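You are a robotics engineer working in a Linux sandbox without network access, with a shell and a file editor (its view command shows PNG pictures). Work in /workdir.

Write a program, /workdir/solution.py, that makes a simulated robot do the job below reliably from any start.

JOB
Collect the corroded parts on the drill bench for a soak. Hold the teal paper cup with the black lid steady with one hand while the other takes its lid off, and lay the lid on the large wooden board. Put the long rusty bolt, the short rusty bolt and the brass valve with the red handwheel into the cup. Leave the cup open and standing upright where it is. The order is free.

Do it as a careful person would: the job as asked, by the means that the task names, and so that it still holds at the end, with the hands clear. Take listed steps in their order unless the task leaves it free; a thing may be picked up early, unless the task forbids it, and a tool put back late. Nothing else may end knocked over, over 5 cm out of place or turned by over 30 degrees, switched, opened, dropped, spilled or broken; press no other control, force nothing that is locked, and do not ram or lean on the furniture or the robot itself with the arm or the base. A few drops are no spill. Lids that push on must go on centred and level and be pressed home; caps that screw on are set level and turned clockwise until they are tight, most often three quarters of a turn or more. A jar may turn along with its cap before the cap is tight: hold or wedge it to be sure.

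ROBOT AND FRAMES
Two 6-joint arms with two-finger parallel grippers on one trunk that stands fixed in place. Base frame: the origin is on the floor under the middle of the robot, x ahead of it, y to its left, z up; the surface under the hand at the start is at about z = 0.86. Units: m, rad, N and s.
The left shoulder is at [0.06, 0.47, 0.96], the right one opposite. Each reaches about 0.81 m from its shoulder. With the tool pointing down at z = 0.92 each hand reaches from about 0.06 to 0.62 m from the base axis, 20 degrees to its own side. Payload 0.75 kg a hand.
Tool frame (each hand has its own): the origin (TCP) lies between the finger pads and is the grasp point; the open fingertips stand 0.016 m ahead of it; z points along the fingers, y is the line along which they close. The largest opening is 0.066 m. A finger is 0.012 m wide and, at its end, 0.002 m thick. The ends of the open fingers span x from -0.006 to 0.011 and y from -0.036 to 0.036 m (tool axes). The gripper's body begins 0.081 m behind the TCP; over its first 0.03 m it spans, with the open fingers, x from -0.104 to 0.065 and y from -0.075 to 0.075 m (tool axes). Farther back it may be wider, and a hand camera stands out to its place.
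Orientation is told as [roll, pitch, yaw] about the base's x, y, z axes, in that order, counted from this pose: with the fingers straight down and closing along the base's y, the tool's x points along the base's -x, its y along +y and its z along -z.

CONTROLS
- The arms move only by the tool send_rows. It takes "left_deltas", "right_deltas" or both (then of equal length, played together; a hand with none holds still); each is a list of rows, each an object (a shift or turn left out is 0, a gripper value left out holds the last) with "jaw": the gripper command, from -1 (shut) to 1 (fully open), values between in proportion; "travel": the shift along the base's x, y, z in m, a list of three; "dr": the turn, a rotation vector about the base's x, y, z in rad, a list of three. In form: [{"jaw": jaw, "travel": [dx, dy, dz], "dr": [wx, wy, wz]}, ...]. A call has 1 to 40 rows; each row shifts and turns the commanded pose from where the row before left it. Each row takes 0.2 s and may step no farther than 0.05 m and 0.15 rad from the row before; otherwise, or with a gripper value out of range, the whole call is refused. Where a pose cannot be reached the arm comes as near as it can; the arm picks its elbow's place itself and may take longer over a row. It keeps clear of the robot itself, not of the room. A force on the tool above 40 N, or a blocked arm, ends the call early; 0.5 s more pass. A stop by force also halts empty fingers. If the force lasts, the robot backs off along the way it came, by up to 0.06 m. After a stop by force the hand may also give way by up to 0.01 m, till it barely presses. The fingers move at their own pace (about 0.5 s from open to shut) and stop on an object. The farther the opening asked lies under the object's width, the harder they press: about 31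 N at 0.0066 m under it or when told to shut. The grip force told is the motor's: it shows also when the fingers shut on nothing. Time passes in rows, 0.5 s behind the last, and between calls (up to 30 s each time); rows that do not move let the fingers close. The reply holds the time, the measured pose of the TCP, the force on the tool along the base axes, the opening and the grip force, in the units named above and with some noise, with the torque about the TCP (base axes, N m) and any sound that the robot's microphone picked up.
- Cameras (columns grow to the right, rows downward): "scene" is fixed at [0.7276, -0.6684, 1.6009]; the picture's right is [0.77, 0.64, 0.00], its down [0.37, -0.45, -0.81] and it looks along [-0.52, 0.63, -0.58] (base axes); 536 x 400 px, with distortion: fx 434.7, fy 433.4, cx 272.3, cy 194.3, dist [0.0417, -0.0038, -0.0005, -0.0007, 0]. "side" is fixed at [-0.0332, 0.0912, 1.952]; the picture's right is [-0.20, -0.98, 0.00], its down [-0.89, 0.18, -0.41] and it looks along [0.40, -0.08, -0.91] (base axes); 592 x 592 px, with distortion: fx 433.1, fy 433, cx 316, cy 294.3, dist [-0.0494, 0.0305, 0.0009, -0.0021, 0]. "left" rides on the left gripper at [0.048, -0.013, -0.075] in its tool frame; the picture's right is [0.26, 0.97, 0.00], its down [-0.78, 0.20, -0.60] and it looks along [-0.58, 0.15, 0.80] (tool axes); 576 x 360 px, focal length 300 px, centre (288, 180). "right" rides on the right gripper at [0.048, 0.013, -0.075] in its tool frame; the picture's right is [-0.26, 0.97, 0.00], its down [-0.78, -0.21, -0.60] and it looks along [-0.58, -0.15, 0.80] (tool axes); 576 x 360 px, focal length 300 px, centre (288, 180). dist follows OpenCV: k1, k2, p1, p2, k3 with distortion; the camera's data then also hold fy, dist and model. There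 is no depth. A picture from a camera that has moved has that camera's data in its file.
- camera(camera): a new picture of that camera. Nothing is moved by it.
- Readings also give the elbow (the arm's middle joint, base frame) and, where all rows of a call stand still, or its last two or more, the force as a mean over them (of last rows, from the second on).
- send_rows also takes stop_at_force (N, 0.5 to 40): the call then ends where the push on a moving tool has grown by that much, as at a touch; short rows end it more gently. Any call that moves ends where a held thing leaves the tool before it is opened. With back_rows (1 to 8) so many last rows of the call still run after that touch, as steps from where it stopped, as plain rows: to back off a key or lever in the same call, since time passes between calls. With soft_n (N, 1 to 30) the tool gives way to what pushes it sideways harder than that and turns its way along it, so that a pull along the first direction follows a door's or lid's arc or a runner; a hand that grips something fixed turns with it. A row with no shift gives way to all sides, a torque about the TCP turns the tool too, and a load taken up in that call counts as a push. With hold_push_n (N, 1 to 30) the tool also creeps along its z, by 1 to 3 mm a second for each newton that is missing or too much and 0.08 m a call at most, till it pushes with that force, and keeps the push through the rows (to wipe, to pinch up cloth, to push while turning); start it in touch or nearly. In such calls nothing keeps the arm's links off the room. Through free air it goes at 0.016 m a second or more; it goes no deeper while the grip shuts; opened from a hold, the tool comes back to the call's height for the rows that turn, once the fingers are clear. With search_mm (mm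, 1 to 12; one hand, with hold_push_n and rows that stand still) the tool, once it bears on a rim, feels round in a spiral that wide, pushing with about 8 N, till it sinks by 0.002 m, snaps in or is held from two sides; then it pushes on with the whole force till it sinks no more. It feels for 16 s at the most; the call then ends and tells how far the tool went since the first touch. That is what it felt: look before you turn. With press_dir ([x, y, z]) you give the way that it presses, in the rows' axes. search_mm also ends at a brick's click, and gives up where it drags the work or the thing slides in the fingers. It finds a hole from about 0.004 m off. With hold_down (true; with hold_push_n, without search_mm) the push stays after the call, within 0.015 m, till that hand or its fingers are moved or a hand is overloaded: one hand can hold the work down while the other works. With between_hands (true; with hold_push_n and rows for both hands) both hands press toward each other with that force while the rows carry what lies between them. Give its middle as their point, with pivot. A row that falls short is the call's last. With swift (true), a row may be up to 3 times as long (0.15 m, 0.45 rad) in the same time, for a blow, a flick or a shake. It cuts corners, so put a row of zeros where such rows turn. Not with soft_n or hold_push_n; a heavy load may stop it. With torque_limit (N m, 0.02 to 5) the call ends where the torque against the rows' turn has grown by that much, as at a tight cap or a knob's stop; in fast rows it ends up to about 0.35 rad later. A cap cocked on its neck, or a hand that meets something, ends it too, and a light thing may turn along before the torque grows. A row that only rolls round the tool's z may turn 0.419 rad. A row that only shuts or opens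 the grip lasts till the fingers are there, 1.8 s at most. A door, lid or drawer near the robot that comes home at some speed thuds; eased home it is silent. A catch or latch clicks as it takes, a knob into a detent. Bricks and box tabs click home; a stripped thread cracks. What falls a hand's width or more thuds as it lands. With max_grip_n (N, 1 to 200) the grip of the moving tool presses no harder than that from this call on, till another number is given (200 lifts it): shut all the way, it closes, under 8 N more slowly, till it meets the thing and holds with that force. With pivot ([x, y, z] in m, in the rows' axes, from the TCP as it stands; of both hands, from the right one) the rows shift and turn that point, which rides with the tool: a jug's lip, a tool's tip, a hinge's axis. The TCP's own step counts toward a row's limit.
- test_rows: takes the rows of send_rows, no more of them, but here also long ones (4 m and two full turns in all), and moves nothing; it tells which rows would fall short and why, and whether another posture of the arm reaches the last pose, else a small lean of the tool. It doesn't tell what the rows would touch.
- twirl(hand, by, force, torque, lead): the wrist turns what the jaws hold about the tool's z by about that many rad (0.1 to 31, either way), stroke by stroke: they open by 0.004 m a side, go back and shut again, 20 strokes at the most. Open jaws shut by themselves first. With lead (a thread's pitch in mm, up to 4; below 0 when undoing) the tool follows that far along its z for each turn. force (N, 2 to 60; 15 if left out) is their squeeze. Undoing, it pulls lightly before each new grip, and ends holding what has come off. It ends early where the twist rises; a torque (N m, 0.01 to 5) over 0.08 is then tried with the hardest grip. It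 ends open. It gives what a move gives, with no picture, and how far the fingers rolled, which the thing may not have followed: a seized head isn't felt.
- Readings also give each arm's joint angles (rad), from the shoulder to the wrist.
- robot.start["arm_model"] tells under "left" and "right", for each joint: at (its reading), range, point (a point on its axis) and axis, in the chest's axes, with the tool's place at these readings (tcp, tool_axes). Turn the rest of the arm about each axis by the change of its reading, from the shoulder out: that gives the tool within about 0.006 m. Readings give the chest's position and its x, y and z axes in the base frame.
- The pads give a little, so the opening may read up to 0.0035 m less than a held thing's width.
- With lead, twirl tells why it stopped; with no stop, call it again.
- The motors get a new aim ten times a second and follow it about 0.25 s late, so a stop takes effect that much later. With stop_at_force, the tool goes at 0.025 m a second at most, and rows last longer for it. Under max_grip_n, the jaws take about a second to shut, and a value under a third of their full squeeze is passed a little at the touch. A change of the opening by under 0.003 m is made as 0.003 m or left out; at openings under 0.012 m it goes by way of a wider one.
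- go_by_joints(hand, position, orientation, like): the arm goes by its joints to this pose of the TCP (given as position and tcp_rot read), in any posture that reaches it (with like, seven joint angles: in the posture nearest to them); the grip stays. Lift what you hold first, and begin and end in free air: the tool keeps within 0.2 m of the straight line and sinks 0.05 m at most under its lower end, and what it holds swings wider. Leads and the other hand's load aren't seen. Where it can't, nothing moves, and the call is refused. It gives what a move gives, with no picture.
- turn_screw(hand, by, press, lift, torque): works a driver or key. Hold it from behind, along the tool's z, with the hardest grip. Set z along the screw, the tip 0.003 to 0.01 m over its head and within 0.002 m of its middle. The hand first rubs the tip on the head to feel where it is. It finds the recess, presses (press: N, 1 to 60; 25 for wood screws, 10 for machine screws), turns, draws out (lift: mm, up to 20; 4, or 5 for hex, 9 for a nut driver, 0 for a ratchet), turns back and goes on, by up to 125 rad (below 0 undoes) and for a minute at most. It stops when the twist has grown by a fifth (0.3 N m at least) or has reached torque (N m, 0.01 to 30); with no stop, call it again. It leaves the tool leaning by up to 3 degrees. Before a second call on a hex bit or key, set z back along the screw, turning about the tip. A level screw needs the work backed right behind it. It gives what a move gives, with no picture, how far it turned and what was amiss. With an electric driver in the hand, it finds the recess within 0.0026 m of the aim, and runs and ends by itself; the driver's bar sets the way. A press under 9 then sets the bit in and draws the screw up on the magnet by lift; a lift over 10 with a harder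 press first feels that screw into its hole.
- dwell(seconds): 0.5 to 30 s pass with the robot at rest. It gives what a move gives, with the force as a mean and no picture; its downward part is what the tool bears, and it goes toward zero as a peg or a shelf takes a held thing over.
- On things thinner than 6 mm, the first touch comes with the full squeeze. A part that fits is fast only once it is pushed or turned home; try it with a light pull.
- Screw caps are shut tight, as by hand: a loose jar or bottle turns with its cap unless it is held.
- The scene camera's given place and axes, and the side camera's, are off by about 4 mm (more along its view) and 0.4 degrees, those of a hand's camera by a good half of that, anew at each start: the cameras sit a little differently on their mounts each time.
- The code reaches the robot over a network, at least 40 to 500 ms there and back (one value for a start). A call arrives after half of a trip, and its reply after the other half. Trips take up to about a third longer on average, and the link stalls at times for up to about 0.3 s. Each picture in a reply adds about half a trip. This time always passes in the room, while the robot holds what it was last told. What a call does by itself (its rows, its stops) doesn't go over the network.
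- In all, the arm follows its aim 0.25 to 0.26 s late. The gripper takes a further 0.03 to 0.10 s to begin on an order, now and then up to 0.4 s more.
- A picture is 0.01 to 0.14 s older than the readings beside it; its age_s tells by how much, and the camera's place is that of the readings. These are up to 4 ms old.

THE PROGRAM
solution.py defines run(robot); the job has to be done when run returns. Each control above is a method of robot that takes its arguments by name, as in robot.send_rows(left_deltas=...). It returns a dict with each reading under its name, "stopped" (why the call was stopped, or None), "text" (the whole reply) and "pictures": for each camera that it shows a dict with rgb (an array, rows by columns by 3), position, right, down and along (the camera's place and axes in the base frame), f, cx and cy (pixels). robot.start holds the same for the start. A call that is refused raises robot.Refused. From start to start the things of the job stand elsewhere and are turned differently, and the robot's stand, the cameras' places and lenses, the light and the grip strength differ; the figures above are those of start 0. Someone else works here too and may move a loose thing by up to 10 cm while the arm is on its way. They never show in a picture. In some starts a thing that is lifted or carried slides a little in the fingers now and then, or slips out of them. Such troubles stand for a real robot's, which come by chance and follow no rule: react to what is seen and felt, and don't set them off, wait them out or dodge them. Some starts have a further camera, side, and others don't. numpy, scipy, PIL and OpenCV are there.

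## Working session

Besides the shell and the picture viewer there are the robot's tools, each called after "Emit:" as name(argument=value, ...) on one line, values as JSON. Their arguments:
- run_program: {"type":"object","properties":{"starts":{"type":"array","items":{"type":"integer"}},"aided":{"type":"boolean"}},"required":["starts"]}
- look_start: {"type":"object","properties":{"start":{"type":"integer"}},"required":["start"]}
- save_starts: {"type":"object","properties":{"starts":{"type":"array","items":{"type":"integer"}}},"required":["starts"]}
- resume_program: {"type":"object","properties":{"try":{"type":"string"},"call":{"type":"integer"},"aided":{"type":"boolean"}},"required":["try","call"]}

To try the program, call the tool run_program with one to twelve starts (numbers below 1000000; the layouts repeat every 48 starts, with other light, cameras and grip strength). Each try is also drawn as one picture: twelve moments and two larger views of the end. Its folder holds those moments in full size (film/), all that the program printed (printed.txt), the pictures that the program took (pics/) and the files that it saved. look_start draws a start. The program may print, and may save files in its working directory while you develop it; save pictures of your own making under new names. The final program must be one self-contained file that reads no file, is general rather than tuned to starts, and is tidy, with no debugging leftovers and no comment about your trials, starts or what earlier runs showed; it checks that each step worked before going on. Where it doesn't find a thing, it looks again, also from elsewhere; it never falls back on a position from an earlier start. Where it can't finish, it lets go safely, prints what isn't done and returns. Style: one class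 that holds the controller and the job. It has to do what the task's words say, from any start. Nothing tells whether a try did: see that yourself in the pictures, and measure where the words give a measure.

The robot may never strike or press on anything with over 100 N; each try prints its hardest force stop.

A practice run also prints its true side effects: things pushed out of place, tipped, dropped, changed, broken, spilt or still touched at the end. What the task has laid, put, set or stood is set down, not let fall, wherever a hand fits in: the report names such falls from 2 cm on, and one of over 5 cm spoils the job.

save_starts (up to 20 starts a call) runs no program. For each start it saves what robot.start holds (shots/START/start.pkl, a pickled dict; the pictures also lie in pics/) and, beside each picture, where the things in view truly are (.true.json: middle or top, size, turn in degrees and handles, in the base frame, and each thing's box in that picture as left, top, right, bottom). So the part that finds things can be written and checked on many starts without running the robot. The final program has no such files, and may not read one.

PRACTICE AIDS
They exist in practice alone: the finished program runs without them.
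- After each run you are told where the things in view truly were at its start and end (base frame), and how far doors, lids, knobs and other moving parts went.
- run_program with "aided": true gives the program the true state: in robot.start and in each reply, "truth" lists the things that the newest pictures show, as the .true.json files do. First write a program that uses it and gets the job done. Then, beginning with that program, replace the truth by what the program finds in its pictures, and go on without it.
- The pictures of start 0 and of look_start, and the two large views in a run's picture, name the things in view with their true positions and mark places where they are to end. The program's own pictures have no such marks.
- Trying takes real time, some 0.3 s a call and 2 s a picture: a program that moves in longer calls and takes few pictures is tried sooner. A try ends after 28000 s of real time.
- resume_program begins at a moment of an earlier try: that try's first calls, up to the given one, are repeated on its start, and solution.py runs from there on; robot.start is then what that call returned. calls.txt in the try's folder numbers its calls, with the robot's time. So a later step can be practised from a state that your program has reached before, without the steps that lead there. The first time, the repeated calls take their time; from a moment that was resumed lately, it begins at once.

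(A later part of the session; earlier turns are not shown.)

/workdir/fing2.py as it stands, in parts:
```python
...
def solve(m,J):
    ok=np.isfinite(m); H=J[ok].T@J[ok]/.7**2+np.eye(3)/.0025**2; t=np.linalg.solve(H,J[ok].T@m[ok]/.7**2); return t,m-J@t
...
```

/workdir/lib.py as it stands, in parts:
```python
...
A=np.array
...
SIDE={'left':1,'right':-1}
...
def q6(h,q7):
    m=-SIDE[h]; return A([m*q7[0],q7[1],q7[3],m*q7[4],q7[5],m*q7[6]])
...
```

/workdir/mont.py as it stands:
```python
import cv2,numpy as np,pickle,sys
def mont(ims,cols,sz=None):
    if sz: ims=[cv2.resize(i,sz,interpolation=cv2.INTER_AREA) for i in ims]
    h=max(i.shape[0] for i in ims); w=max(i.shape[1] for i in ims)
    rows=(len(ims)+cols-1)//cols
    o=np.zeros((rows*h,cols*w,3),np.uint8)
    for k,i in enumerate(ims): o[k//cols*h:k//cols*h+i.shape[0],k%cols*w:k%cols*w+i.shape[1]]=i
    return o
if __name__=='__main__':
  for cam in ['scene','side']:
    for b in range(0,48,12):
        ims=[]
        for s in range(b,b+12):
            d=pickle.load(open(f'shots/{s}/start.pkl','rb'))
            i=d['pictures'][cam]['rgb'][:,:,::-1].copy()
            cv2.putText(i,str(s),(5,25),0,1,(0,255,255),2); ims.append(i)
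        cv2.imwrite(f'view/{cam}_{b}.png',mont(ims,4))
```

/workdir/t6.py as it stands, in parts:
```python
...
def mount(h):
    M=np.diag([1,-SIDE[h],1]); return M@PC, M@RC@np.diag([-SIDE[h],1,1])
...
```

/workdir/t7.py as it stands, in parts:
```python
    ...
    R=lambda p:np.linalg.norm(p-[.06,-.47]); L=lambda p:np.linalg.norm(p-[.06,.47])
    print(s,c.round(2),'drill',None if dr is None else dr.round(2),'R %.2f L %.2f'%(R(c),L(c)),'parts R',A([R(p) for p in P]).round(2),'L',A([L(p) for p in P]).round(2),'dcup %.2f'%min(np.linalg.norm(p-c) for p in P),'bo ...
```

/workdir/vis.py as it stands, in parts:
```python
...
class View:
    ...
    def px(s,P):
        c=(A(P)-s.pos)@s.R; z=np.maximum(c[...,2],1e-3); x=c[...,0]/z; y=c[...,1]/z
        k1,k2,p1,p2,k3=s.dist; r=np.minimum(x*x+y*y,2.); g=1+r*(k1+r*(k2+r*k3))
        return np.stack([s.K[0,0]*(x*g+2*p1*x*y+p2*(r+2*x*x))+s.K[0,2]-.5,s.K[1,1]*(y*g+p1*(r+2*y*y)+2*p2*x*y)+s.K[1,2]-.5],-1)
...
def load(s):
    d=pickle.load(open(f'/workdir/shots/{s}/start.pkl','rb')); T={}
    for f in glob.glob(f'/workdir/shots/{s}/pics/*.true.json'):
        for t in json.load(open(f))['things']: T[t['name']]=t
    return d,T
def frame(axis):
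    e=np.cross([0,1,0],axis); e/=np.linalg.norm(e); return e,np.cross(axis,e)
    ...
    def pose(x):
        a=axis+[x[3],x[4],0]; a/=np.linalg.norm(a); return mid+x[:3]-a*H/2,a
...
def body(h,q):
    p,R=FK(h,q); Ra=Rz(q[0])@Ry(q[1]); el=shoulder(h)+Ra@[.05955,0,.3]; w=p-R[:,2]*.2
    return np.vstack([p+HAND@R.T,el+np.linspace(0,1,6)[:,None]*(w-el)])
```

```bash
cd /workdir; cat > t9.py <<'EOF'
from vis import *
from mont import mont
import itertools
DR=A([[-.135,-.105,.86,.25,.105,.905],[-.10,-.10,1.0,.2,.10,1.09],[-.15,-.035,1.035,-.09,.035,1.105],[-.03,-.03,1.14,.03,.03,1.3],[-.085,-.085,1.27,.3,.085,1.56],[-.095,-.125,1.2,.15,-.08,1.44]])
def box(im,v,b,col,k):
    C=A(list(itertools.product(*zip(b[:3],b[3:]))))
    for i in range(8):
        for j in range(i):
            if (C[i]!=C[j]).sum()==1:
                P=np.linspace(C[i],C[j],8); 
                if (((P-v.pos)@v.R)[:,2]>.02).all(): cv2.polylines(im,[((v.px(P)+.5)*k).astype(np.int32)],False,col,1,cv2.LINE_AA)
ims=[]
for s,cam,dr in ((24,'scene',(.54,.405)),(2,'scene',(.59,.355)),(26,'scene',(.54,.455)),(25,'side',(.54,.305))):
    d,T=load(s); v=View(d['pictures'][cam]); k=3; im=cv2.resize((255*(v.rgb[...,::-1]/255)**.6).astype(np.uint8),None,fx=k,fy=k,interpolation=cv2.INTER_CUBIC)
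    for b in DR: box(im,v,b+np.r_[dr,0,dr,0],(0,255,255),k)
    for h in SIDE:
        for u in (v.px(body(h,q6(h,d[h+'_joint angles'])))+.5)*k: cv2.circle(im,tuple(u.astype(int)),2,(0,0,255),-1)
    c=((v.px([dr[0]-.1,dr[1],1.05]))*k).astype(int); x0=np.clip(c[0]-400,0,im.shape[1]-800); y0=np.clip(c[1]-300,0,im.shape[0]-600); ims.append(im[y0:y0+600,x0:x0+800])
cv2.imwrite('view/c.png',mont(ims,2))
EOF
python t9.py
```

```text
(no output)
```

View /workdir/view/c.png

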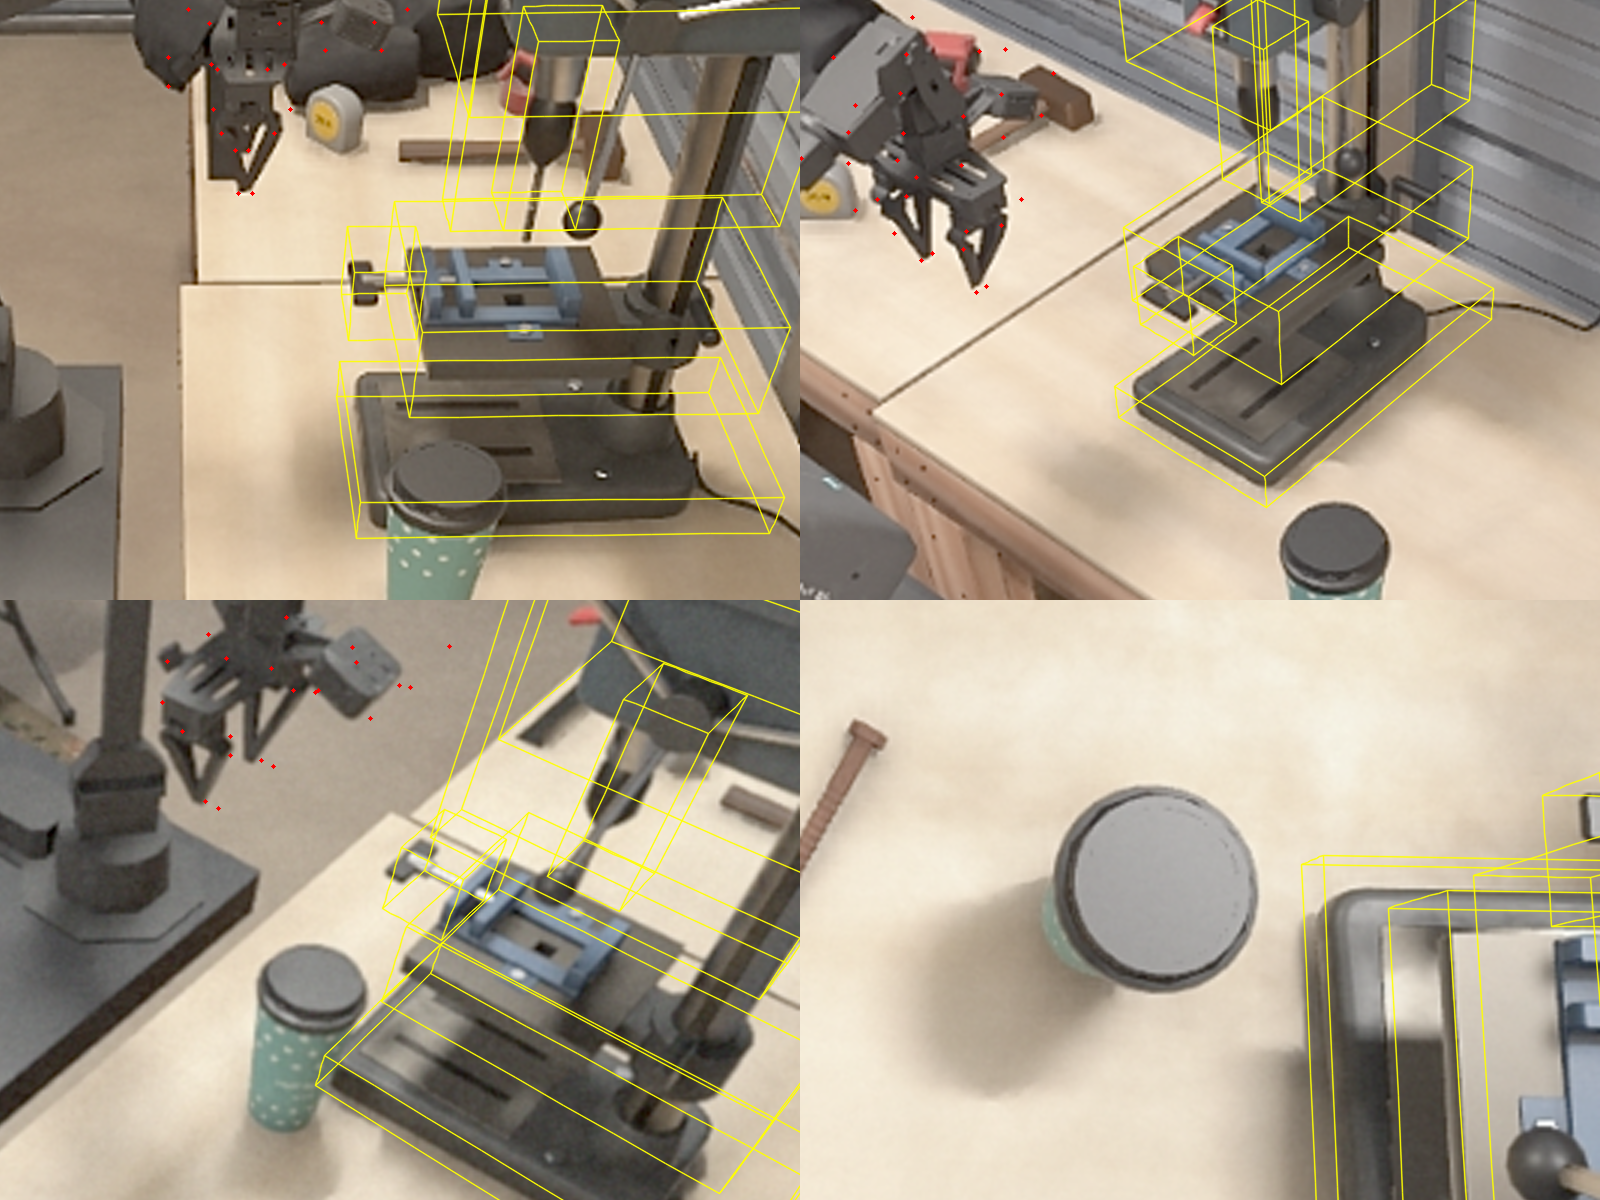

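```bash
mkdir -p /workdir/src; cd /workdir/src; cat > a_geometry.py <<'EOF'
"""Takes the lid off the paper cup, lays it on the board and puts the corroded parts into the cup.

The left hand holds the cup and the right hand does the rest. Both arms are first calibrated by
looking at the cup; from then on every pose is a true pose in the base frame (m, rad, N).
"""
from itertools import product
from types import SimpleNamespace

import cv2
import numpy as np
from scipy.ndimage import map_coordinates
from scipy.optimize import least_squares
from scipy.spatial import cKDTree
from scipy.spatial.transform import Rotation

# ---------------------------------------------------------------------------------- the robot

UP = np.array([0.0, 0.0, 1.0])
SIDE = {"left": 1, "right": -1}
OTHER = {"left": "right", "right": "left"}
SHOULDER = {hand: np.array([0.06, 0.47 * side, 0.96]) for hand, side in SIDE.items()}
UPPER_ARM, FOREARM, HAND = np.array([0.05955, 0.0, 0.3]), 0.3, 0.1998
JOINT_LOW = np.array([-3.054, -1.815, 0.3, -3.054, -1.832, -3.054])
JOINT_HIGH = np.array([3.054, 1.221, 3.0, 3.054, 2.199, 3.054])
TOOL_DOWN = np.diag([-1.0, 1.0, -1.0])
WIDE, TIP = 0.066, 0.016                # the full opening; the fingertips' lead on the TCP

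# The right hand's camera in the tool frame (columns: right, down, along); the left is its mirror.
CAMERA_PLACE = np.array([0.0476, 0.0127, -0.0747])
CAMERA_AXES = np.array([[-0.256, -0.7758, -0.5767], [0.9667, -0.2054, -0.1528], [0.0, -0.5966, 0.8025]])
# Four edges of the open fingers in that camera: both ends (column, row, tool y) and the outer side.
FINGER_EDGES = (((175.3, 143.0, -0.0385), (116.9, 174.3, -0.044), 1),
                ((196.9, 175.2, -0.0345), (179.8, 259.6, -0.0355), -1),
                ((405.5, 88.4, 0.0385), (490.5, 94.6, 0.044), -1),
                ((395.1, 135.8, 0.0345), (442.2, 224.3, 0.0355), 1))
# Sections of a finger (z, x from, x to, thickness) and the outline of the gripper's body.
FINGER = ((TIP, -0.006, 0.006, 0.003), (-0.002, -0.009, 0.01, 0.007),
          (-0.02, -0.0125, 0.0145, 0.012), (-0.05, -0.02, 0.023, 0.022))
GRIPPER = np.array([(x, y, z) for z, xs, ys in (
    (-0.081, (-0.025, 0.03), (-0.072, -0.036, 0.0, 0.036, 0.072)),
    (-0.125, (-0.025, 0.03), (-0.072, 0.072)),
    (-0.078, (0.063,), (-0.02, 0.0, 0.02)),
    (-0.105, (-0.104, -0.06), (-0.022, 0.0, 0.022)),
    (-0.14, (-0.12, -0.06, 0.05), (-0.025, 0.025))) for x in xs for y in ys])

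# The estimate: for each arm its joint offsets and its camera's shift and turn; then the cup.
ARM_STATE = {"left": slice(0, 12), "right": slice(12, 24)}
CUP_STATE = slice(24, 29)
ARM_DOUBT = [0.02, 0.012, 0.012, 0.06, 0.04, 0.06, 0.0015, 0.0015, 0.003, 0.004, 0.004, 0.004]

# --------------------------------------------------------------------------------- the things

TABLE = 0.86
# A cup's pose is the middle of the teal wall's foot and the lean of its axis: x, y, z, ax, ay.
CUP_FOOT, CUP_RADIUS, CUP_FLARE, CUP_WALL = TABLE + 0.0025, 0.0305, 0.0838, 0.155
CUP_RIM, LID_RADIUS, LID_HEIGHT = 0.1595, 0.046, 0.018
DOT_ROWS = np.array([0.0168, 0.0371, 0.1059, 0.1262, 0.1465])
DOT_STEP = np.pi / 6                    # every second row is staggered by half of this


# ------------------------------------------------------------------------------------ geometry

def norm(vector):
    return np.linalg.norm(vector, axis=-1)


def unit(vector):
    return vector / (norm(vector)[..., None] + 1e-12)


def turn(rotation_vector):
    return cv2.Rodrigues(np.array(rotation_vector, float))[0]


def turn_between(first, second):
    return Rotation.from_matrix(second @ first.T).as_rotvec()


def about_z(angle):
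    c, s = np.cos(angle), np.sin(angle)
    return np.array([[c, -s, 0], [s, c, 0], [0, 0, 1]])


def about_y(angle):
    c, s = np.cos(angle), np.sin(angle)
    return np.array([[c, 0, s], [0, 1, 0], [-s, 0, c]])


def level(heading):
    """The level unit vector(s) of a heading."""
    return np.stack([np.cos(heading), np.sin(heading), np.zeros_like(heading)], -1)


def heading_of(vector):
    return np.arctan2(vector[1], vector[0])


def tool_axes(heading, dip, roll=0.0):
    """Fingers along the heading, dipping; at roll 0 they close level and the camera is below."""
    return about_z(heading) @ about_y(dip + np.pi / 2) @ about_z(roll)


def slope(function, at, step=1e-5):
    """The Jacobian of a function, by differences."""
    value = function(at)
    return np.stack([(function(at + step * e) - value) / step for e in np.eye(len(at))], -1)


def forward(hand, q):
    """The TCP, the tool's axes and the elbow at the joint angles q."""
    base = about_z(q[0])
    elbow = SHOULDER[hand] + base @ about_y(q[1]) @ UPPER_ARM
    forearm = base @ about_y(q[1] + q[2])
    axes = forearm @ about_z(q[3]) @ about_y(q[4]) @ about_z(q[5])
    return elbow + FOREARM * forearm[:, 2] + HAND * axes[:, 2], axes, elbow


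def inverse(hand, place, axes):
    """The joint angles of a pose, for each of the wrist's two postures that is within range."""
    wrist = place - HAND * axes[:, 2] - SHOULDER[hand]
    upper, crook = norm(UPPER_ARM), np.arctan2(UPPER_ARM[0], UPPER_ARM[2])
    cosine = (wrist @ wrist - upper ** 2 - FOREARM ** 2) / (2 * upper * FOREARM)
    if abs(cosine) > 1:
        return []
    bend = np.arccos(cosine)
    lean = (np.arctan2(norm(wrist[:2]), wrist[2]) - crook
            - np.arctan2(FOREARM * np.sin(bend), upper + FOREARM * cosine))
    arm = [heading_of(wrist), lean, bend + crook]
    m = (about_z(arm[0]) @ about_y(arm[1] + arm[2])).T @ axes
    both = [np.array(arm + [np.arctan2(s * m[1, 2], s * m[0, 2]), s * np.arccos(np.clip(m[2, 2], -1, 1)),
                            np.arctan2(s * m[2, 1], -s * m[2, 0])]) for s in (1, -1)]
    return [q for q in both if np.all((q > JOINT_LOW + 0.1) & (q < JOINT_HIGH - 0.1))]


def straight(hand, q, place, axes, step=0.02):
    """The joint path along a straight line from q to a pose, or None if the arm can't follow it."""
    start, start_axes, _ = forward(hand, q)
    twist = turn_between(start_axes, axes)
    count = int(max(norm(place - start) / step, norm(twist) / (5 * step))) + 1
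    path = []
    for share in np.arange(1, count + 1) / count:
        near = [p for p in inverse(hand, start + share * (place - start), turn(share * twist) @ start_axes)
                if np.abs(p - q).max() < 0.4 and abs(p[4]) > 0.12]
        if not near:
            return None
        q = near[0]
        path.append(q)
    return path


def joint_signs(hand):
    return np.array([-SIDE[hand], 1, 1, -SIDE[hand], 1, -SIDE[hand]])


def joint_play(hand, q):
    """By how much each motor's aim must lead the joint to move it down, and to move it up."""
    place, axes, _ = forward(hand, q)
    reach = norm((place - HAND * axes[:, 2] - SHOULDER[hand])[:2])
    return (np.array([-0.002, -0.095 * reach, -0.011, -0.003, -0.002, -0.003]),
            np.array([0.002, -0.012 * reach, 0.002, 0.003, 0.002, 0.003]))


def finger_points(opening, side):
    return np.array([(x, side * (opening / 2 + y), z) for z, *xs, thick in FINGER for x in xs for y in (0, thick)])


def camera_mount(hand):
    mirror = np.diag([1, -SIDE[hand], 1])
    return mirror @ CAMERA_PLACE, mirror @ CAMERA_AXES @ np.diag([-SIDE[hand], 1, 1])


def camera_pose(hand, read_q, errors):
    """Where a hand's camera truly is, given the joint readings and that arm's estimated errors."""
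    place, axes, _ = forward(hand, read_q + errors[:6])
    seat, seat_axes = camera_mount(hand)
    return place + axes @ (seat + seat_axes @ errors[6:9]), axes @ seat_axes @ turn(errors[9:])


def arm_balls(hand, q, opening, load=None):
    """The arm as balls (x, y, z, radius), with those of a load that are given in the tool frame."""
    place, axes, elbow = forward(hand, q)
    tool = np.vstack([finger_points(opening, 1), finger_points(opening, -1), GRIPPER])
    tool = np.c_[tool, np.zeros(len(tool))]
    if load is not None:
        tool = np.vstack([tool, load])
    wrist = place - HAND * axes[:, 2]
    links = np.vstack([np.linspace(elbow, wrist, 7), np.linspace(SHOULDER[hand], elbow, 5)[2:-1],
                       wrist + np.outer([0.045, 0.09], axes[:, 2])])
    return np.vstack([np.c_[place + tool[:, :3] @ axes.T, tool[:, 3]], np.c_[links, np.full(len(links), 0.04)]])


def gap_to_boxes(balls, boxes):
    """The least gap between balls and upright boxes (low corner, high corner)."""
    if not len(boxes):
        return np.inf
    out = np.maximum(boxes[:, :3] - balls[:, None, :3], balls[:, None, :3] - boxes[:, 3:])
    return ((norm(np.maximum(out, 0)) + np.minimum(out.max(-1), 0)).min(1) - balls[:, 3]).min()


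def gap_to_balls(balls, others):
    if not len(others):
        return np.inf
    return (norm(balls[:, None, :3] - others[:, :3]) - balls[:, None, 3] - others[:, 3]).min()


def cup_axes(cup):
    axis = unit(np.array([cup[3], cup[4], 1.0]))
    first = unit(np.cross([0, 1, 0], axis))
    return np.c_[first, np.cross(axis, first), axis]


def on_cup(cup, angle, height, radius=None):
    """Points of the cup's wall, or at another radius about its axis."""
    radius = CUP_RADIUS + CUP_FLARE * height if radius is None else radius
    local = np.stack(np.broadcast_arrays(radius * np.cos(angle), radius * np.sin(angle), height), -1)
    return cup[:3] + local @ cup_axes(cup).T


def gap_to_cup(balls, cup, height):
    local = (balls[:, :3] - cup[:3]) @ cup_axes(cup)
    aside = norm(local[:, :2]) - np.minimum(CUP_RADIUS + 0.1 * local[:, 2], LID_RADIUS)
    above = local[:, 2] - height
    inside = np.minimum(np.maximum(aside, above), 0)
    return (np.hypot(np.maximum(aside, 0), np.maximum(above, 0)) + inside - balls[:, 3]).min()


EOF
cat > b_vision.py <<'EOF'
# ------------------------------------------------------------------------------------ pictures

def make_view(picture):
    left, _, right = np.linalg.svd(np.array([picture["right"], picture["down"], picture["along"]], float).T)
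    rgb = np.asarray(picture["rgb"], np.float32)
    lens = [[picture["f"], 0, picture["cx"] - 0.5], [0, picture.get("fy", picture["f"]), picture["cy"] - 0.5], [0, 0, 1]]
    return SimpleNamespace(rgb=rgb, place=np.array(picture["position"], float), axes=left @ right,
                           lens=np.array(lens, float), dist=np.array(picture.get("dist", np.zeros(5)), float),
                           hidden=np.zeros(rgb.shape[:2], np.uint8), hand=None, read_q=None)


def project(view, points):
    local = (points - view.place) @ view.axes
    x, y = np.moveaxis(local[..., :2] / np.maximum(local[..., 2:], 1e-3), -1, 0)
    k1, k2, p1, p2, k3 = view.dist
    r = np.minimum(x * x + y * y, 2.0)
    gain = 1 + r * (k1 + r * (k2 + r * k3))
    bent = np.stack([x * gain + 2 * p1 * x * y + p2 * (r + 2 * x * x),
                     y * gain + 2 * p2 * x * y + p1 * (r + 2 * y * y)], -1)
    return np.clip(bent * np.diag(view.lens)[:2] + view.lens[:2, 2], -5000, 5000)


def rays(view, pixels):
    flat = cv2.undistortPoints(np.array(pixels, float).reshape(-1, 1, 2), view.lens, view.dist)[:, 0]
    return unit(np.c_[flat, np.ones(len(flat))] @ view.axes.T)


def at_height(view, pixels, height):
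    """Where the rays of these pixels meet a level plane."""
    along = rays(view, pixels)
    return view.place + along * (height - view.place[2]) / along[:, 2:]


def sample(image, pixels, outside=0.0):
    return map_coordinates(image, [pixels[..., 1], pixels[..., 0]], order=1, cval=outside, output=np.float32)


def paint_hull(mask, pixels):
    cv2.fillConvexPoly(mask, cv2.convexHull(np.round(pixels).astype(np.int32).reshape(-1, 2)), 1)
    return mask


def grown(mask, pixels):
    return cv2.dilate(mask.astype(np.uint8), np.ones((2 * pixels + 1,) * 2, np.uint8)) > 0


def finger_edge_shifts(view):
    """How far each end of the four finger edges lies from its nominal place (px; nan if unclear)."""
    brightness = view.rgb.max(2)[:, ::-SIDE[view.hand]] + 25
    along, across = np.linspace(0, 1, 30), np.arange(-22, 22.1, 0.25)
    shifts = np.full((len(FINGER_EDGES), 2), np.nan)
    for i, (first, last, side) in enumerate(FINGER_EDGES):
        line = np.linspace(first[:2], last[:2], len(along))
        outward = side * unit(line[-1] - line[0]) @ [[0, 1], [-1, 0]]
        profile = sample(brightness, line[:, None] + across[:, None] * outward, 255)
        rise = profile[:, 8:] / profile[:, :-8]
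        clear = rise.max(1) > 1.65
        if clear.sum() < 20:
            continue
        near = np.abs(np.arange(len(across) - 1) - rise.argmax(1)[:, None] - 4) < 12
        weight = np.maximum(np.diff(profile), 0) ** 2 * near + 1e-9
        found = weight @ (across[:-1] + 0.125) / weight.sum(1)
        fit = np.polyfit(along[clear], found[clear], 1)
        if np.std((found - np.polyval(fit, along))[clear]) < 0.4:
            shifts[i] = np.polyval(fit, [0, 1])
    return shifts.ravel()


def finger_edge_slopes(hand, focal=300.0):
    """How those shifts follow the camera's shift and turn on its mount."""
    rows = []
    for first, last, side in FINGER_EDGES:
        outward = side * unit(np.subtract(last, first)[:2]) @ [[0, 1], [-1, 0]]
        for column, row, y in (first, last):
            ray = np.array([(column - 287.5) / focal, (row - 179.5) / focal, 1])
            depth = (y - CAMERA_PLACE[1]) / (CAMERA_AXES @ ray)[1]
            mirror = [-SIDE[hand], 1, 1]
            by_shift = -focal / depth * np.append(outward, -outward @ ray[:2]) * mirror
            rows.append(np.r_[by_shift, np.cross(ray * depth * mirror, by_shift)])
    return np.array(rows)


def teal_mask(view):
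    red, green, blue = cv2.split(cv2.GaussianBlur(view.rgb, (0, 0), 0.8))
    return (green - red > 0.1 * (green + red + 20)) & (green - red > 1.2 * (blue - green))


def cup_guesses(view):
    """Upright cups that would explain the teal patches on the bench, the largest first."""
    _, _, stats, middles = cv2.connectedComponentsWithStats(teal_mask(view).astype(np.uint8))
    guesses = []
    for i in 1 + np.argsort(-stats[1:, 4]):
        x, y, z = at_height(view, middles[i], CUP_FOOT + 0.07)[0]
        area = stats[i, 4] * (norm([x, y, z] - view.place) / view.lens[0, 0]) ** 2
        if 0.15 < x < 0.8 and abs(y) < 0.7 and 0.0006 < area < 0.03 and stats[i, 4] > 60:
            guesses.append(np.array([x, y, CUP_FOOT, 0, 0]))
    return guesses[:3]


def cup_outline(view, cup, count=40):
    """The teal wall's outline in a view: its pixels and their outward normals."""
    eye = (view.place - cup[:3]) @ cup_axes(cup)
    facing = heading_of(eye)
    half = np.arccos(min((CUP_RADIUS + CUP_FLARE * eye[2]) / norm(eye[:2]), 0.999))
    share, ones = (np.arange(count) + 0.5) / count, np.ones(count)
    angle = facing + half * np.r_[-ones, 0.9 * (2 * share - 1), ones, 0.85 * (1 - 2 * share)]
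    height = CUP_WALL * np.r_[0.94 * share[::-1], 0 * ones, 0.94 * share, ones]
    pixels = project(view, on_cup(cup, angle, height))
    along = np.gradient(pixels.reshape(4, count, 2), axis=1).reshape(-1, 2)
    return pixels, unit(along) @ [[0, 1], [-1, 0]]


def teal_border(view, teal, near):
    """The border of the teal patches in a region, as far as nothing in front of them cuts it."""
    _, labels = cv2.connectedComponents(teal.astype(np.uint8))
    counts = np.bincount(labels[near & teal], minlength=2)
    if counts.max() < 40:
        return np.zeros((0, 2))
    patch = np.isin(labels, np.flatnonzero(counts > 0.08 * counts.max())).astype(np.uint8)
    border = np.vstack(cv2.findContours(patch, cv2.RETR_EXTERNAL, cv2.CHAIN_APPROX_NONE)[0])[:, 0]
    unsure = np.pad(view.hidden[3:-3, 3:-3], 3, constant_values=1) > 0
    dented = ~grown(paint_hull(np.zeros_like(patch), border) == 0, 2)
    green, mask = view.rgb[..., 1], patch.astype(np.float32)
    outer = cv2.blur(green * (1 - mask), (5, 5)) / (cv2.blur(1 - mask, (5, 5)) + 1e-6)
    inner = cv2.blur(green * mask, (7, 7)) / (cv2.blur(mask, (7, 7)) + 1e-6)
    border = border[~(unsure | dented & (outer > 0.85 * inner))[border[:, 1], border[:, 0]]]
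    return border[::1 + len(border) // 300].astype(float)


def fit_cup_outline(view, guess, doubt):
    """The cup whose outline fits the teal border, and the share of the border that it explains."""
    teal = teal_mask(view)
    near = grown(paint_hull(np.zeros_like(view.hidden), cup_outline(view, guess)[0]), 15)
    border = teal_border(view, teal, near)
    if len(border) < 30:
        return None, 0.0
    cup, stiffness = guess, np.diag(1 / np.square(doubt))
    for scale in np.geomspace(30, 0.8, 18):
        pixels, normals = cup_outline(view, cup)
        nearest = cKDTree(pixels).query(border)[1]
        miss = ((border - pixels[nearest]) * normals[nearest]).sum(1)
        jacobian = slope(lambda c: (cup_outline(view, c)[0] * normals).sum(1), cup)[nearest]
        weighted = jacobian.T * 0.1 / (scale + miss ** 2 / scale) ** 2
        cup = cup + np.linalg.solve(weighted @ jacobian + stiffness, weighted @ miss - stiffness @ (cup - guess))
    return cup, np.mean(np.abs(miss) < 1.5)


def white_dots(view):
    """The middles of the whole, elliptic white dots on teal ground."""
    teal = teal_mask(view)
    count, labels, stats, _ = cv2.connectedComponentsWithStats((~teal).astype(np.uint8), connectivity=4)
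    dots = []
    for i in range(1, count):
        x, y, width, height, area = stats[i]
        if not 12 <= area <= 1500 or min(x, y, teal.shape[1] - x - width, teal.shape[0] - y - height) < 4:
            continue
        window = np.s_[y - 3:y + height + 3, x - 3:x + width + 3]
        blob, red = labels[window] == i, view.rgb[window][..., 0]
        dark, bright = np.median(red[grown(blob, 3) & teal[window]]), np.percentile(red[blob], 80)
        if bright < 1.3 * dark + 5:
            continue
        m = cv2.moments(np.clip(2 * (red - dark) / (bright - dark) - 0.5, 0, 1) * grown(blob, 1))
        if m["m00"] > 5 and m["m00"] ** 2 > 0.9 * 4 * np.pi * np.sqrt(max(m["mu20"] * m["mu02"] - m["mu11"] ** 2, 0)):
            dots.append((x - 3 + m["m10"] / m["m00"], y - 3 + m["m01"] / m["m00"]))
    return np.array(dots).reshape(-1, 2)


def fit_cup_dots(view, cup):
    """The cup's pose and its covariance from the printed dots, starting from a near pose."""
    dots = white_dots(view)
    if len(dots) < 6:
        return None
    for _ in range(2):
        eye, along = (view.place - cup[:3]) @ cup_axes(cup), rays(view, dots) @ cup_axes(cup)
        radius = CUP_RADIUS + CUP_FLARE * eye[2]
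        a = norm(along[:, :2]) ** 2 - (CUP_FLARE * along[:, 2]) ** 2
        b = along[:, :2] @ eye[:2] - CUP_FLARE * along[:, 2] * radius
        c = eye[:2] @ eye[:2] - radius ** 2
        hits = eye + along * ((-b - np.sqrt(np.maximum(b * b - a * c, 0))) / a)[:, None]
        row = np.abs(hits[:, 2:] - DOT_ROWS).argmin(1)
        angle, stagger = heading_of(hits.T), row % 2 * DOT_STEP / 2
        sure = np.abs(hits[:, 2] - DOT_ROWS[row]) < 0.005
        phase = np.angle(np.exp(12j * (angle - stagger))[sure].sum()) / 12
        printed = stagger + np.round((angle - stagger - phase) / DOT_STEP) * DOT_STEP
        sure &= np.abs(angle - printed - phase) < 0.08
        if sure.sum() < 6:
            return None

        def misses(x, start=cup):
            pixels = project(view, on_cup(x[:5], printed[sure] + x[5], DOT_ROWS[row[sure]]))
            return np.r_[(pixels - dots[sure]).ravel(), (x[:5] - start) * [10, 10, 10, 3, 3]]

        fit = least_squares(misses, np.r_[cup, phase], x_scale=[1e-3] * 3 + [1e-2] * 3, loss="cauchy", f_scale=0.4)
        cup = fit.x[:5]
    if np.sum(norm(fit.fun[:-5].reshape(-1, 2)) < 0.8) < max(6, 0.6 * sure.sum()):
        return None
    return cup, 0.09 * np.linalg.inv(fit.jac.T @ fit.jac + 1e-6 * np.eye(6))[:5, :5]


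EOF
cd /workdir; cat > t10.py <<'EOF'
exec(open('/workdir/src/a_geometry.py').read()+open('/workdir/src/b_vision.py').read())
import pickle,vis,lib,time
np.set_printoptions(precision=4,suppress=True,linewidth=200)
print(np.abs(tool_axes(.3,.4,.5)-lib.ori(.3,.4,.5)).max())
E={'scene':[],'side':[]}
for s in range(48):
    d,T=vis.load(s); t=np.array(T['paper coffee cup']['centre'][:2])
    for c in E:
        v=make_view(d['pictures'][c]); G=cup_guesses(v); F=[fit_cup_outline(v,g,[.04,.04,.002,.005,.005]) for g in G]
        F=[f for f in F if f[0] is not None]
        if not F: print(s,c,'none',len(G)); continue
        f=max(F,key=lambda f:f[1]); e=(f[0][:2]-t)*1000; E[c].append(e)
        if norm(e)>18 or len(F)>1 or f[1]<.6: print(s,c,e.round(0),[(round(f[1],2),int(norm(f[0][:2]-t)*1000)) for f in F])
for c in E: print(c,len(E[c]),np.median(np.abs(E[c]),0))
n=ok=0;t0=time.time()
for run in ('015_start2','015_start19'):
  for c,pic,L,T in pickle.load(open(f'runs/{run}/log.pkl','rb')):
    if c not in SIDE: continue
    v=make_view(pic); p,R,_=forward(c,lib.q6(c,L[c+'_joint angles']))
    for sd in (1,-1): paint_hull(v.hidden,project(v,p+finger_points(.066,sd)@R.T))
    v.hidden=grown(v.hidden,6).astype(np.uint8)
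    g=np.r_[T['paper coffee cup']['centre'][:2],CUP_FOOT,0,0]; cup,sh=fit_cup_outline(v,g,[.03,.03,.03,.08,.08]); n+=1
    if cup is not None and fit_cup_dots(v,cup): ok+=1
print(n,ok,time.time()-t0)
EOF
python t10.py
```

```text
2.220446049250313e-16
0 scene [-3. 21.] [(np.float64(0.54), 21)]
0 side [-23.  -9.] [(np.float64(0.11), 259), (np.float64(0.17), 25)]
1 scene [12.  6.] [(np.float64(0.4), 13)]
1 side [ 5. -5.] [(np.float64(0.18), 869), (np.float64(0.65), 6)]
2 scene [11.  6.] [(np.float64(0.53), 12)]
2 side [-81. 280.] [(np.float64(0.46), 291)]
3 scene [1. 3.] [(np.float64(0.48), 2)]
3 side none 0
4 scene [-33. -15.] [(np.float64(0.43), 36)]
4 side none 0
5 scene [ -4. -25.] [(np.float64(0.63), 25)]
5 side [0. 3.] [(np.float64(0.54), 3)]
6 scene [-0.  2.] [(np.float64(0.53), 1)]
6 side [  2. -15.] [(np.float64(0.24), 15)]
7 scene [-9. -8.] [(np.float64(0.41), 12)]
7 side none 0
8 scene [ 4. -8.] [(np.float64(0.59), 8)]
8 side none 0
9 scene [10.  7.] [(np.float64(0.41), 12)]
9 side [ 11. -32.] [(np.float64(0.38), 33)]
10 scene [ 7. 11.] [(np.float64(0.54), 12)]
10 side [  5. -13.] [(np.float64(0.14), 14)]
11 scene [4. 1.] [(np.float64(0.51), 3)]
11 side none 0
12 side none 0
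13 scene [ -4. -30.] [(np.float64(0.32), 30)]
13 side none 0
14 scene none 0
14 side [  43. -778.] [(np.float64(0.09), 825), (np.float64(0.41), 779), (np.float64(0.37), 25)]
15 scene [ 23. -12.] [(np.float64(0.61), 25)]
15 side [  55. -809.] [(np.float64(0.4), 810)]
16 scene [4. 2.] [(np.float64(0.54), 4)]
16 side none 0
17 scene [-16. -21.] [(np.float64(0.4), 26)]
17 side [ 4. -0.] [(np.float64(0.4), 328), (np.float64(0.55), 3)]
18 scene [-12. -23.] [(np.float64(0.36), 26)]
18 side none 0
19 scene [-1. -9.] [(np.float64(0.51), 8)]
19 side [ 193. -734.] [(np.float64(0.28), 759)]
20 scene [-12. -12.] [(np.float64(0.12), 873), (np.float64(0.37), 17)]
20 side [-24. -13.] [(np.float64(0.15), 27)]
21 scene [-21.  10.] [(np.float64(0.29), 22)]
21 side [-178.  258.] [(np.float64(0.34), 313), (np.float64(0.29), 21)]
22 scene [9. 4.] [(np.float64(0.52), 9)]
22 side [-8.  6.] [(np.float64(0.26), 292), (np.float64(0.58), 10)]
23 scene [ 17. -18.] [(np.float64(0.47), 24)]
23 side [-208.  256.] [(np.float64(0.28), 329)]
24 scene [  6. -15.] [(np.float64(0.42), 16)]
24 side none 0
25 scene [8. 1.] [(np.float64(0.47), 7)]
25 side none 0
26 scene [  2. -10.] [(np.float64(0.58), 9)]
26 side none 0
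27 side [-26. -27.] [(np.float64(0.3), 37), (np.float64(0.23), 368)]
28 scene none 1
28 side none 0
29 scene [-37.  25.] [(np.float64(0.32), 44)]
29 side [-41.  -3.] [(np.float64(0.29), 41)]
30 scene [ 1. 31.] [(np.float64(0.16), 31)]
30 side none 0
31 scene [ 6. 23.] [(np.float64(0.41), 23)]
31 side none 0
32 scene [ -3. -18.] [(np.float64(0.52), 17)]
32 side [-15.   1.] [(np.float64(0.35), 243), (np.float64(0.44), 14), (np.float64(0.35), 247)]
33 scene [ 13. -21.] [(np.float64(0.56), 24)]
33 side none 0
34 scene [10. -5.] [(np.float64(0.48), 11)]
34 side none 0
35 scene [2. 4.] [(np.float64(0.51), 4)]
35 side none 0
36 scene [ 1. -7.] [(np.float64(0.5), 7)]
36 side [ -0. -38.] [(np.float64(0.28), 38)]
37 scene [-245. -235.] [(np.float64(0.38), 19), (np.float64(0.43), 339)]
37 side [-17.  -0.] [(np.float64(0.16), 238), (np.float64(0.41), 17)]
38 scene [12. -5.] [(np.float64(0.75), 12), (np.float64(0.13), 758)]
38 side [-94. 322.] [(np.float64(0.53), 335), (np.float64(0.48), 19)]
39 scene [2. 8.] [(np.float64(0.54), 8)]
39 side [  5. -15.] [(np.float64(0.47), 15)]
40 scene [3. 5.] [(np.float64(0.49), 5)]
40 side none 0
41 scene [ 5. 10.] [(np.float64(0.53), 11)]
41 side [-22. -17.] [(np.float64(0.22), 27)]
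42 scene [15. -3.] [(np.float64(0.54), 15)]
42 side [-27.  -5.] [(np.float64(0.13), 26)]
43 scene [13. -5.] [(np.float64(0.48), 13)]
43 side [-81. 337.] [(np.float64(0.62), 346)]
44 scene [ -6. -17.] [(np.float64(0.53), 18), (np.float64(0.33), 297)]
44 side none 0
45 scene none 0
45 side none 0
46 scene [ -0. -12.] [(np.float64(0.57), 12)]
46 side none 0
47 side none 0
scene 45 [6.5028 9.7817]
side 25 [23.4435 15.249 ]
90 68 11.4469633102417
```

```bash
cd /workdir; cat > t11.py <<'EOF'
exec(open('/workdir/src/a_geometry.py').read()+open('/workdir/src/b_vision.py').read())
import pickle,vis,lib,time
from mont import mont
ims=[]
for s in (0,4,14,20,28,29,30,45):
    d,T=vis.load(s); t=np.array(T['paper coffee cup']['centre'])
    for c in ('scene','side'):
        v=make_view(d['pictures'][c]); u=project(v,t).astype(int); m=teal_mask(v)
        im=np.pad(v.rgb[...,::-1].astype(np.uint8),((50,50),(50,50),(0,0)))[u[1]:u[1]+100,u[0]+10:u[0]+90]; mm=np.pad(m,50)[u[1]:u[1]+100,u[0]+10:u[0]+90]
        i2=im.copy(); i2[mm]=(255,0,255); o=cv2.resize(np.hstack([im,i2]),None,fx=2.4,fy=2.4,interpolation=cv2.INTER_NEAREST); cv2.putText(o,f'{s}{c}',(2,16),0,.6,(0,255,255),2); ims.append(o)
cv2.imwrite('view/c.png',mont(ims,4))
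EOF
python t11.py
```

```text
(no output)
```

View /workdir/view/c.png

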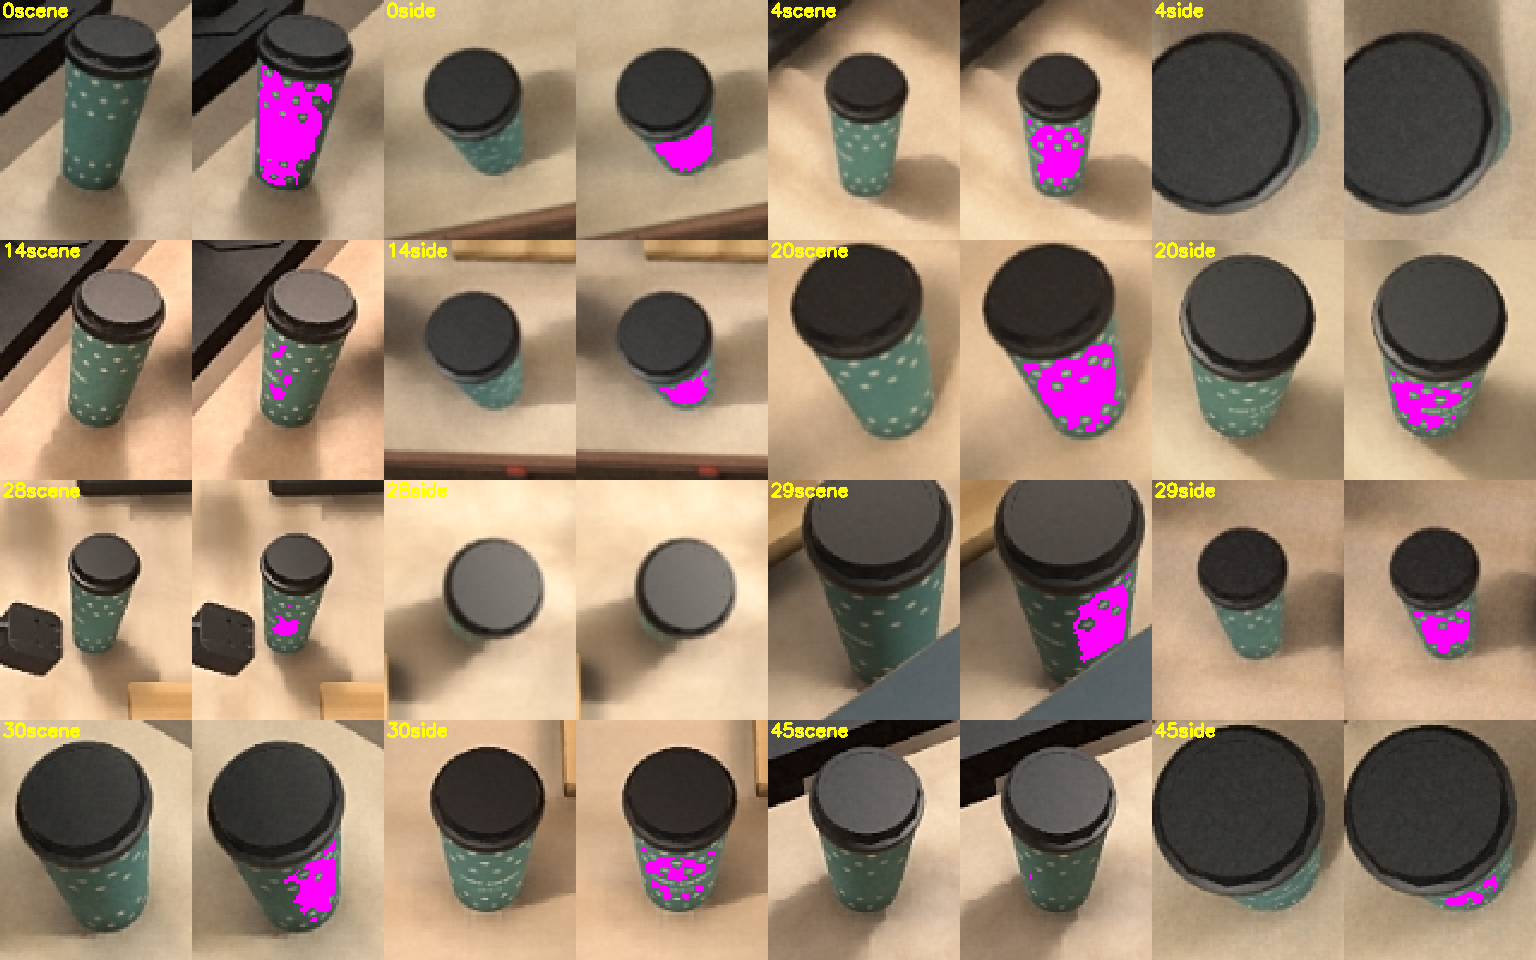

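```bash
cd /workdir; cat > dv.py <<'EOF'
import glob
exec(''.join(open(f).read() for f in sorted(glob.glob('/workdir/src/[a-c]_*.py'))))
import pickle,vis,lib,time,json
from mont import mont
np.set_printoptions(precision=4,suppress=True,linewidth=200)
A=np.array
def hide_own(v,c,q,op):
    p,R,_=forward(c,q)
    for sd in (1,-1): paint_hull(v.hidden,project(v,p+finger_points(op,sd)@R.T))
    v.hidden=grown(v.hidden,6).astype(np.uint8)
EOF
cat > t12.py <<'EOF'
from dv import *
G=np.stack(np.meshgrid(np.arange(.31,.8,.01),np.arange(-.6,.7,.01),TABLE),-1).reshape(-1,3)
S={}; TB={}
def col(v,P): 
    u=project(v,A(P).reshape(-1,3)); c=np.stack([sample(v.rgb[...,k],u,np.nan) for k in range(3)],-1); return c[np.isfinite(c[:,0])&(sample(v.hidden,u)<.5)]
for s in range(48):
    d,T=vis.load(s)
    for c in ('scene','side','left','right'):
        v=make_view(d['pictures'][c])
        if c in SIDE: hide_own(v,c,lib.q6(c,d[c+'_joint angles']),.066)
        C=col(v,G); C=C[C[:,1]>.7*np.percentile(C[:,1],85)]; tb=np.median(C,0); TB.setdefault(c,[]).append(np.r_[tb,np.mean(C[:,0]>250)])
        if c in SIDE: continue
        cup=np.r_[T['paper coffee cup']['centre'][:2],CUP_FOOT,0,0]; f=heading_of(v.place-cup[:3]); el=np.arctan2(v.place[2]-.94,norm((v.place-cup[:3])[:2]))
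        def add(n,P,pick=None):
            C=col(v,P)
            if len(C)<3: return
            if pick: C=C[np.argsort(pick(C))[:max(2,len(C)//6)]]
            S.setdefault(n,[]).append(np.log((np.median(C,0)+1)/tb))
        if el<1.1: add('cup',on_cup(cup,f+np.linspace(-.7,.7,7)[:,None],np.linspace(.04,.09,5)))
        add('lid',on_cup(cup,np.linspace(0,6,9),.177,.02))
        for n in ('long rusty bolt','short rusty bolt'):
            t=T[n]; u=level(np.radians(t['yaw'])); w=np.cross(UP,u); add('bolt',[t['centre']+u*a+w*b for a in np.linspace(-.025,.025,7) for b in np.linspace(-.015,.015,13)],lambda C:C[:,1])
        t=T['tarnished brass valve']; g=[[a,b,0] for a in np.linspace(-.025,.025,15) for b in np.linspace(-.025,.025,15)]
        add('wheel',A(t['centre'])+[0,0,.026]+g,lambda C:C[:,1]/(C[:,0]+5)); add('body',A(t['centre'])+[0,0,-.012]+g,lambda C:C[:,0])
        if 'pine block' in T: add('pine',A(T['pine block']['centre'])+[0,0,.015]+A(g)*.6)
        if s in (2,19): add('board',A([.65,-.2 if s==2 else 0,.89])+A(g)*2)
for c in TB:
    t=A(TB[c]); print(c,'G',np.percentile(t[:,1],[0,50,100]),'r/g',np.percentile(np.log(t[:,0]/t[:,1]),[0,50,100]),'b/g',np.percentile(np.log(t[:,2]/t[:,1]),[0,50,100]),'sat',np.percentile(t[:,3],[50,90,100]))
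for n in S:
    t=A(S[n]); P=[2,15,50,85,98]; print(n,len(t),'g',np.percentile(t[:,1],P).round(2),'r-g',np.percentile(t[:,0]-t[:,1],P).round(2),'b-g',np.percentile(t[:,2]-t[:,1],P).round(2))
EOF
python t12.py
```

```text
scene G [150.4415 186.0113 224.7865] r/g [0.0769 0.1346 0.2328] b/g [-0.2634 -0.1869 -0.0921] sat [0.     0.2157 0.5872]
side G [151.     179.1412 212.7461] r/g [0.0289 0.1467 0.2231] b/g [-0.2693 -0.2022 -0.1097] sat [0.     0.1749 0.5749]
left G [137.1955 190.2098 230.1631] r/g [0.0533 0.1431 0.2701] b/g [-0.2812 -0.1878 -0.1184] sat [0.0322 0.3682 0.5816]
right G [141.0658 178.9716 217.3604] r/g [0.0524 0.1481 0.2137] b/g [-0.275  -0.1988 -0.0924] sat [0.     0.0066 0.7563]
cup 48 g [-0.72 -0.66 -0.55 -0.45 -0.36] r-g [-0.51 -0.49 -0.45 -0.42 -0.36] b-g [0.   0.02 0.06 0.1  0.14]
lid 96 g [-1.53 -1.33 -0.99 -0.54 -0.24] r-g [-0.13 -0.12 -0.11 -0.09 -0.08] b-g [0.12 0.14 0.16 0.17 0.18]
bolt 192 g [-1.55 -1.27 -1.06 -0.97 -0.88] r-g [0.19 0.23 0.26 0.29 0.37] b-g [-0.23 -0.15 -0.1  -0.07 -0.04]
wheel 96 g [-1.42 -1.29 -1.15 -1.02 -0.88] r-g [0.32 0.53 0.75 0.83 0.94] b-g [-0.2  -0.08 -0.02  0.03  0.08]
body 96 g [-1.77 -1.4  -1.18 -0.95 -0.85] r-g [0.03 0.08 0.13 0.26 0.42] b-g [-0.43 -0.31 -0.25 -0.21 -0.15]
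pine 51 g [-1.32 -0.43 -0.3  -0.19 -0.13] r-g [-0.11  0.12  0.17  0.2   0.21] b-g [-0.18 -0.17 -0.15 -0.12  0.15]
board 4 g [-0.22 -0.22 -0.21 -0.18 -0.17] r-g [0.09 0.09 0.1  0.11 0.11] b-g [-0.25 -0.25 -0.25 -0.23 -0.22]
```

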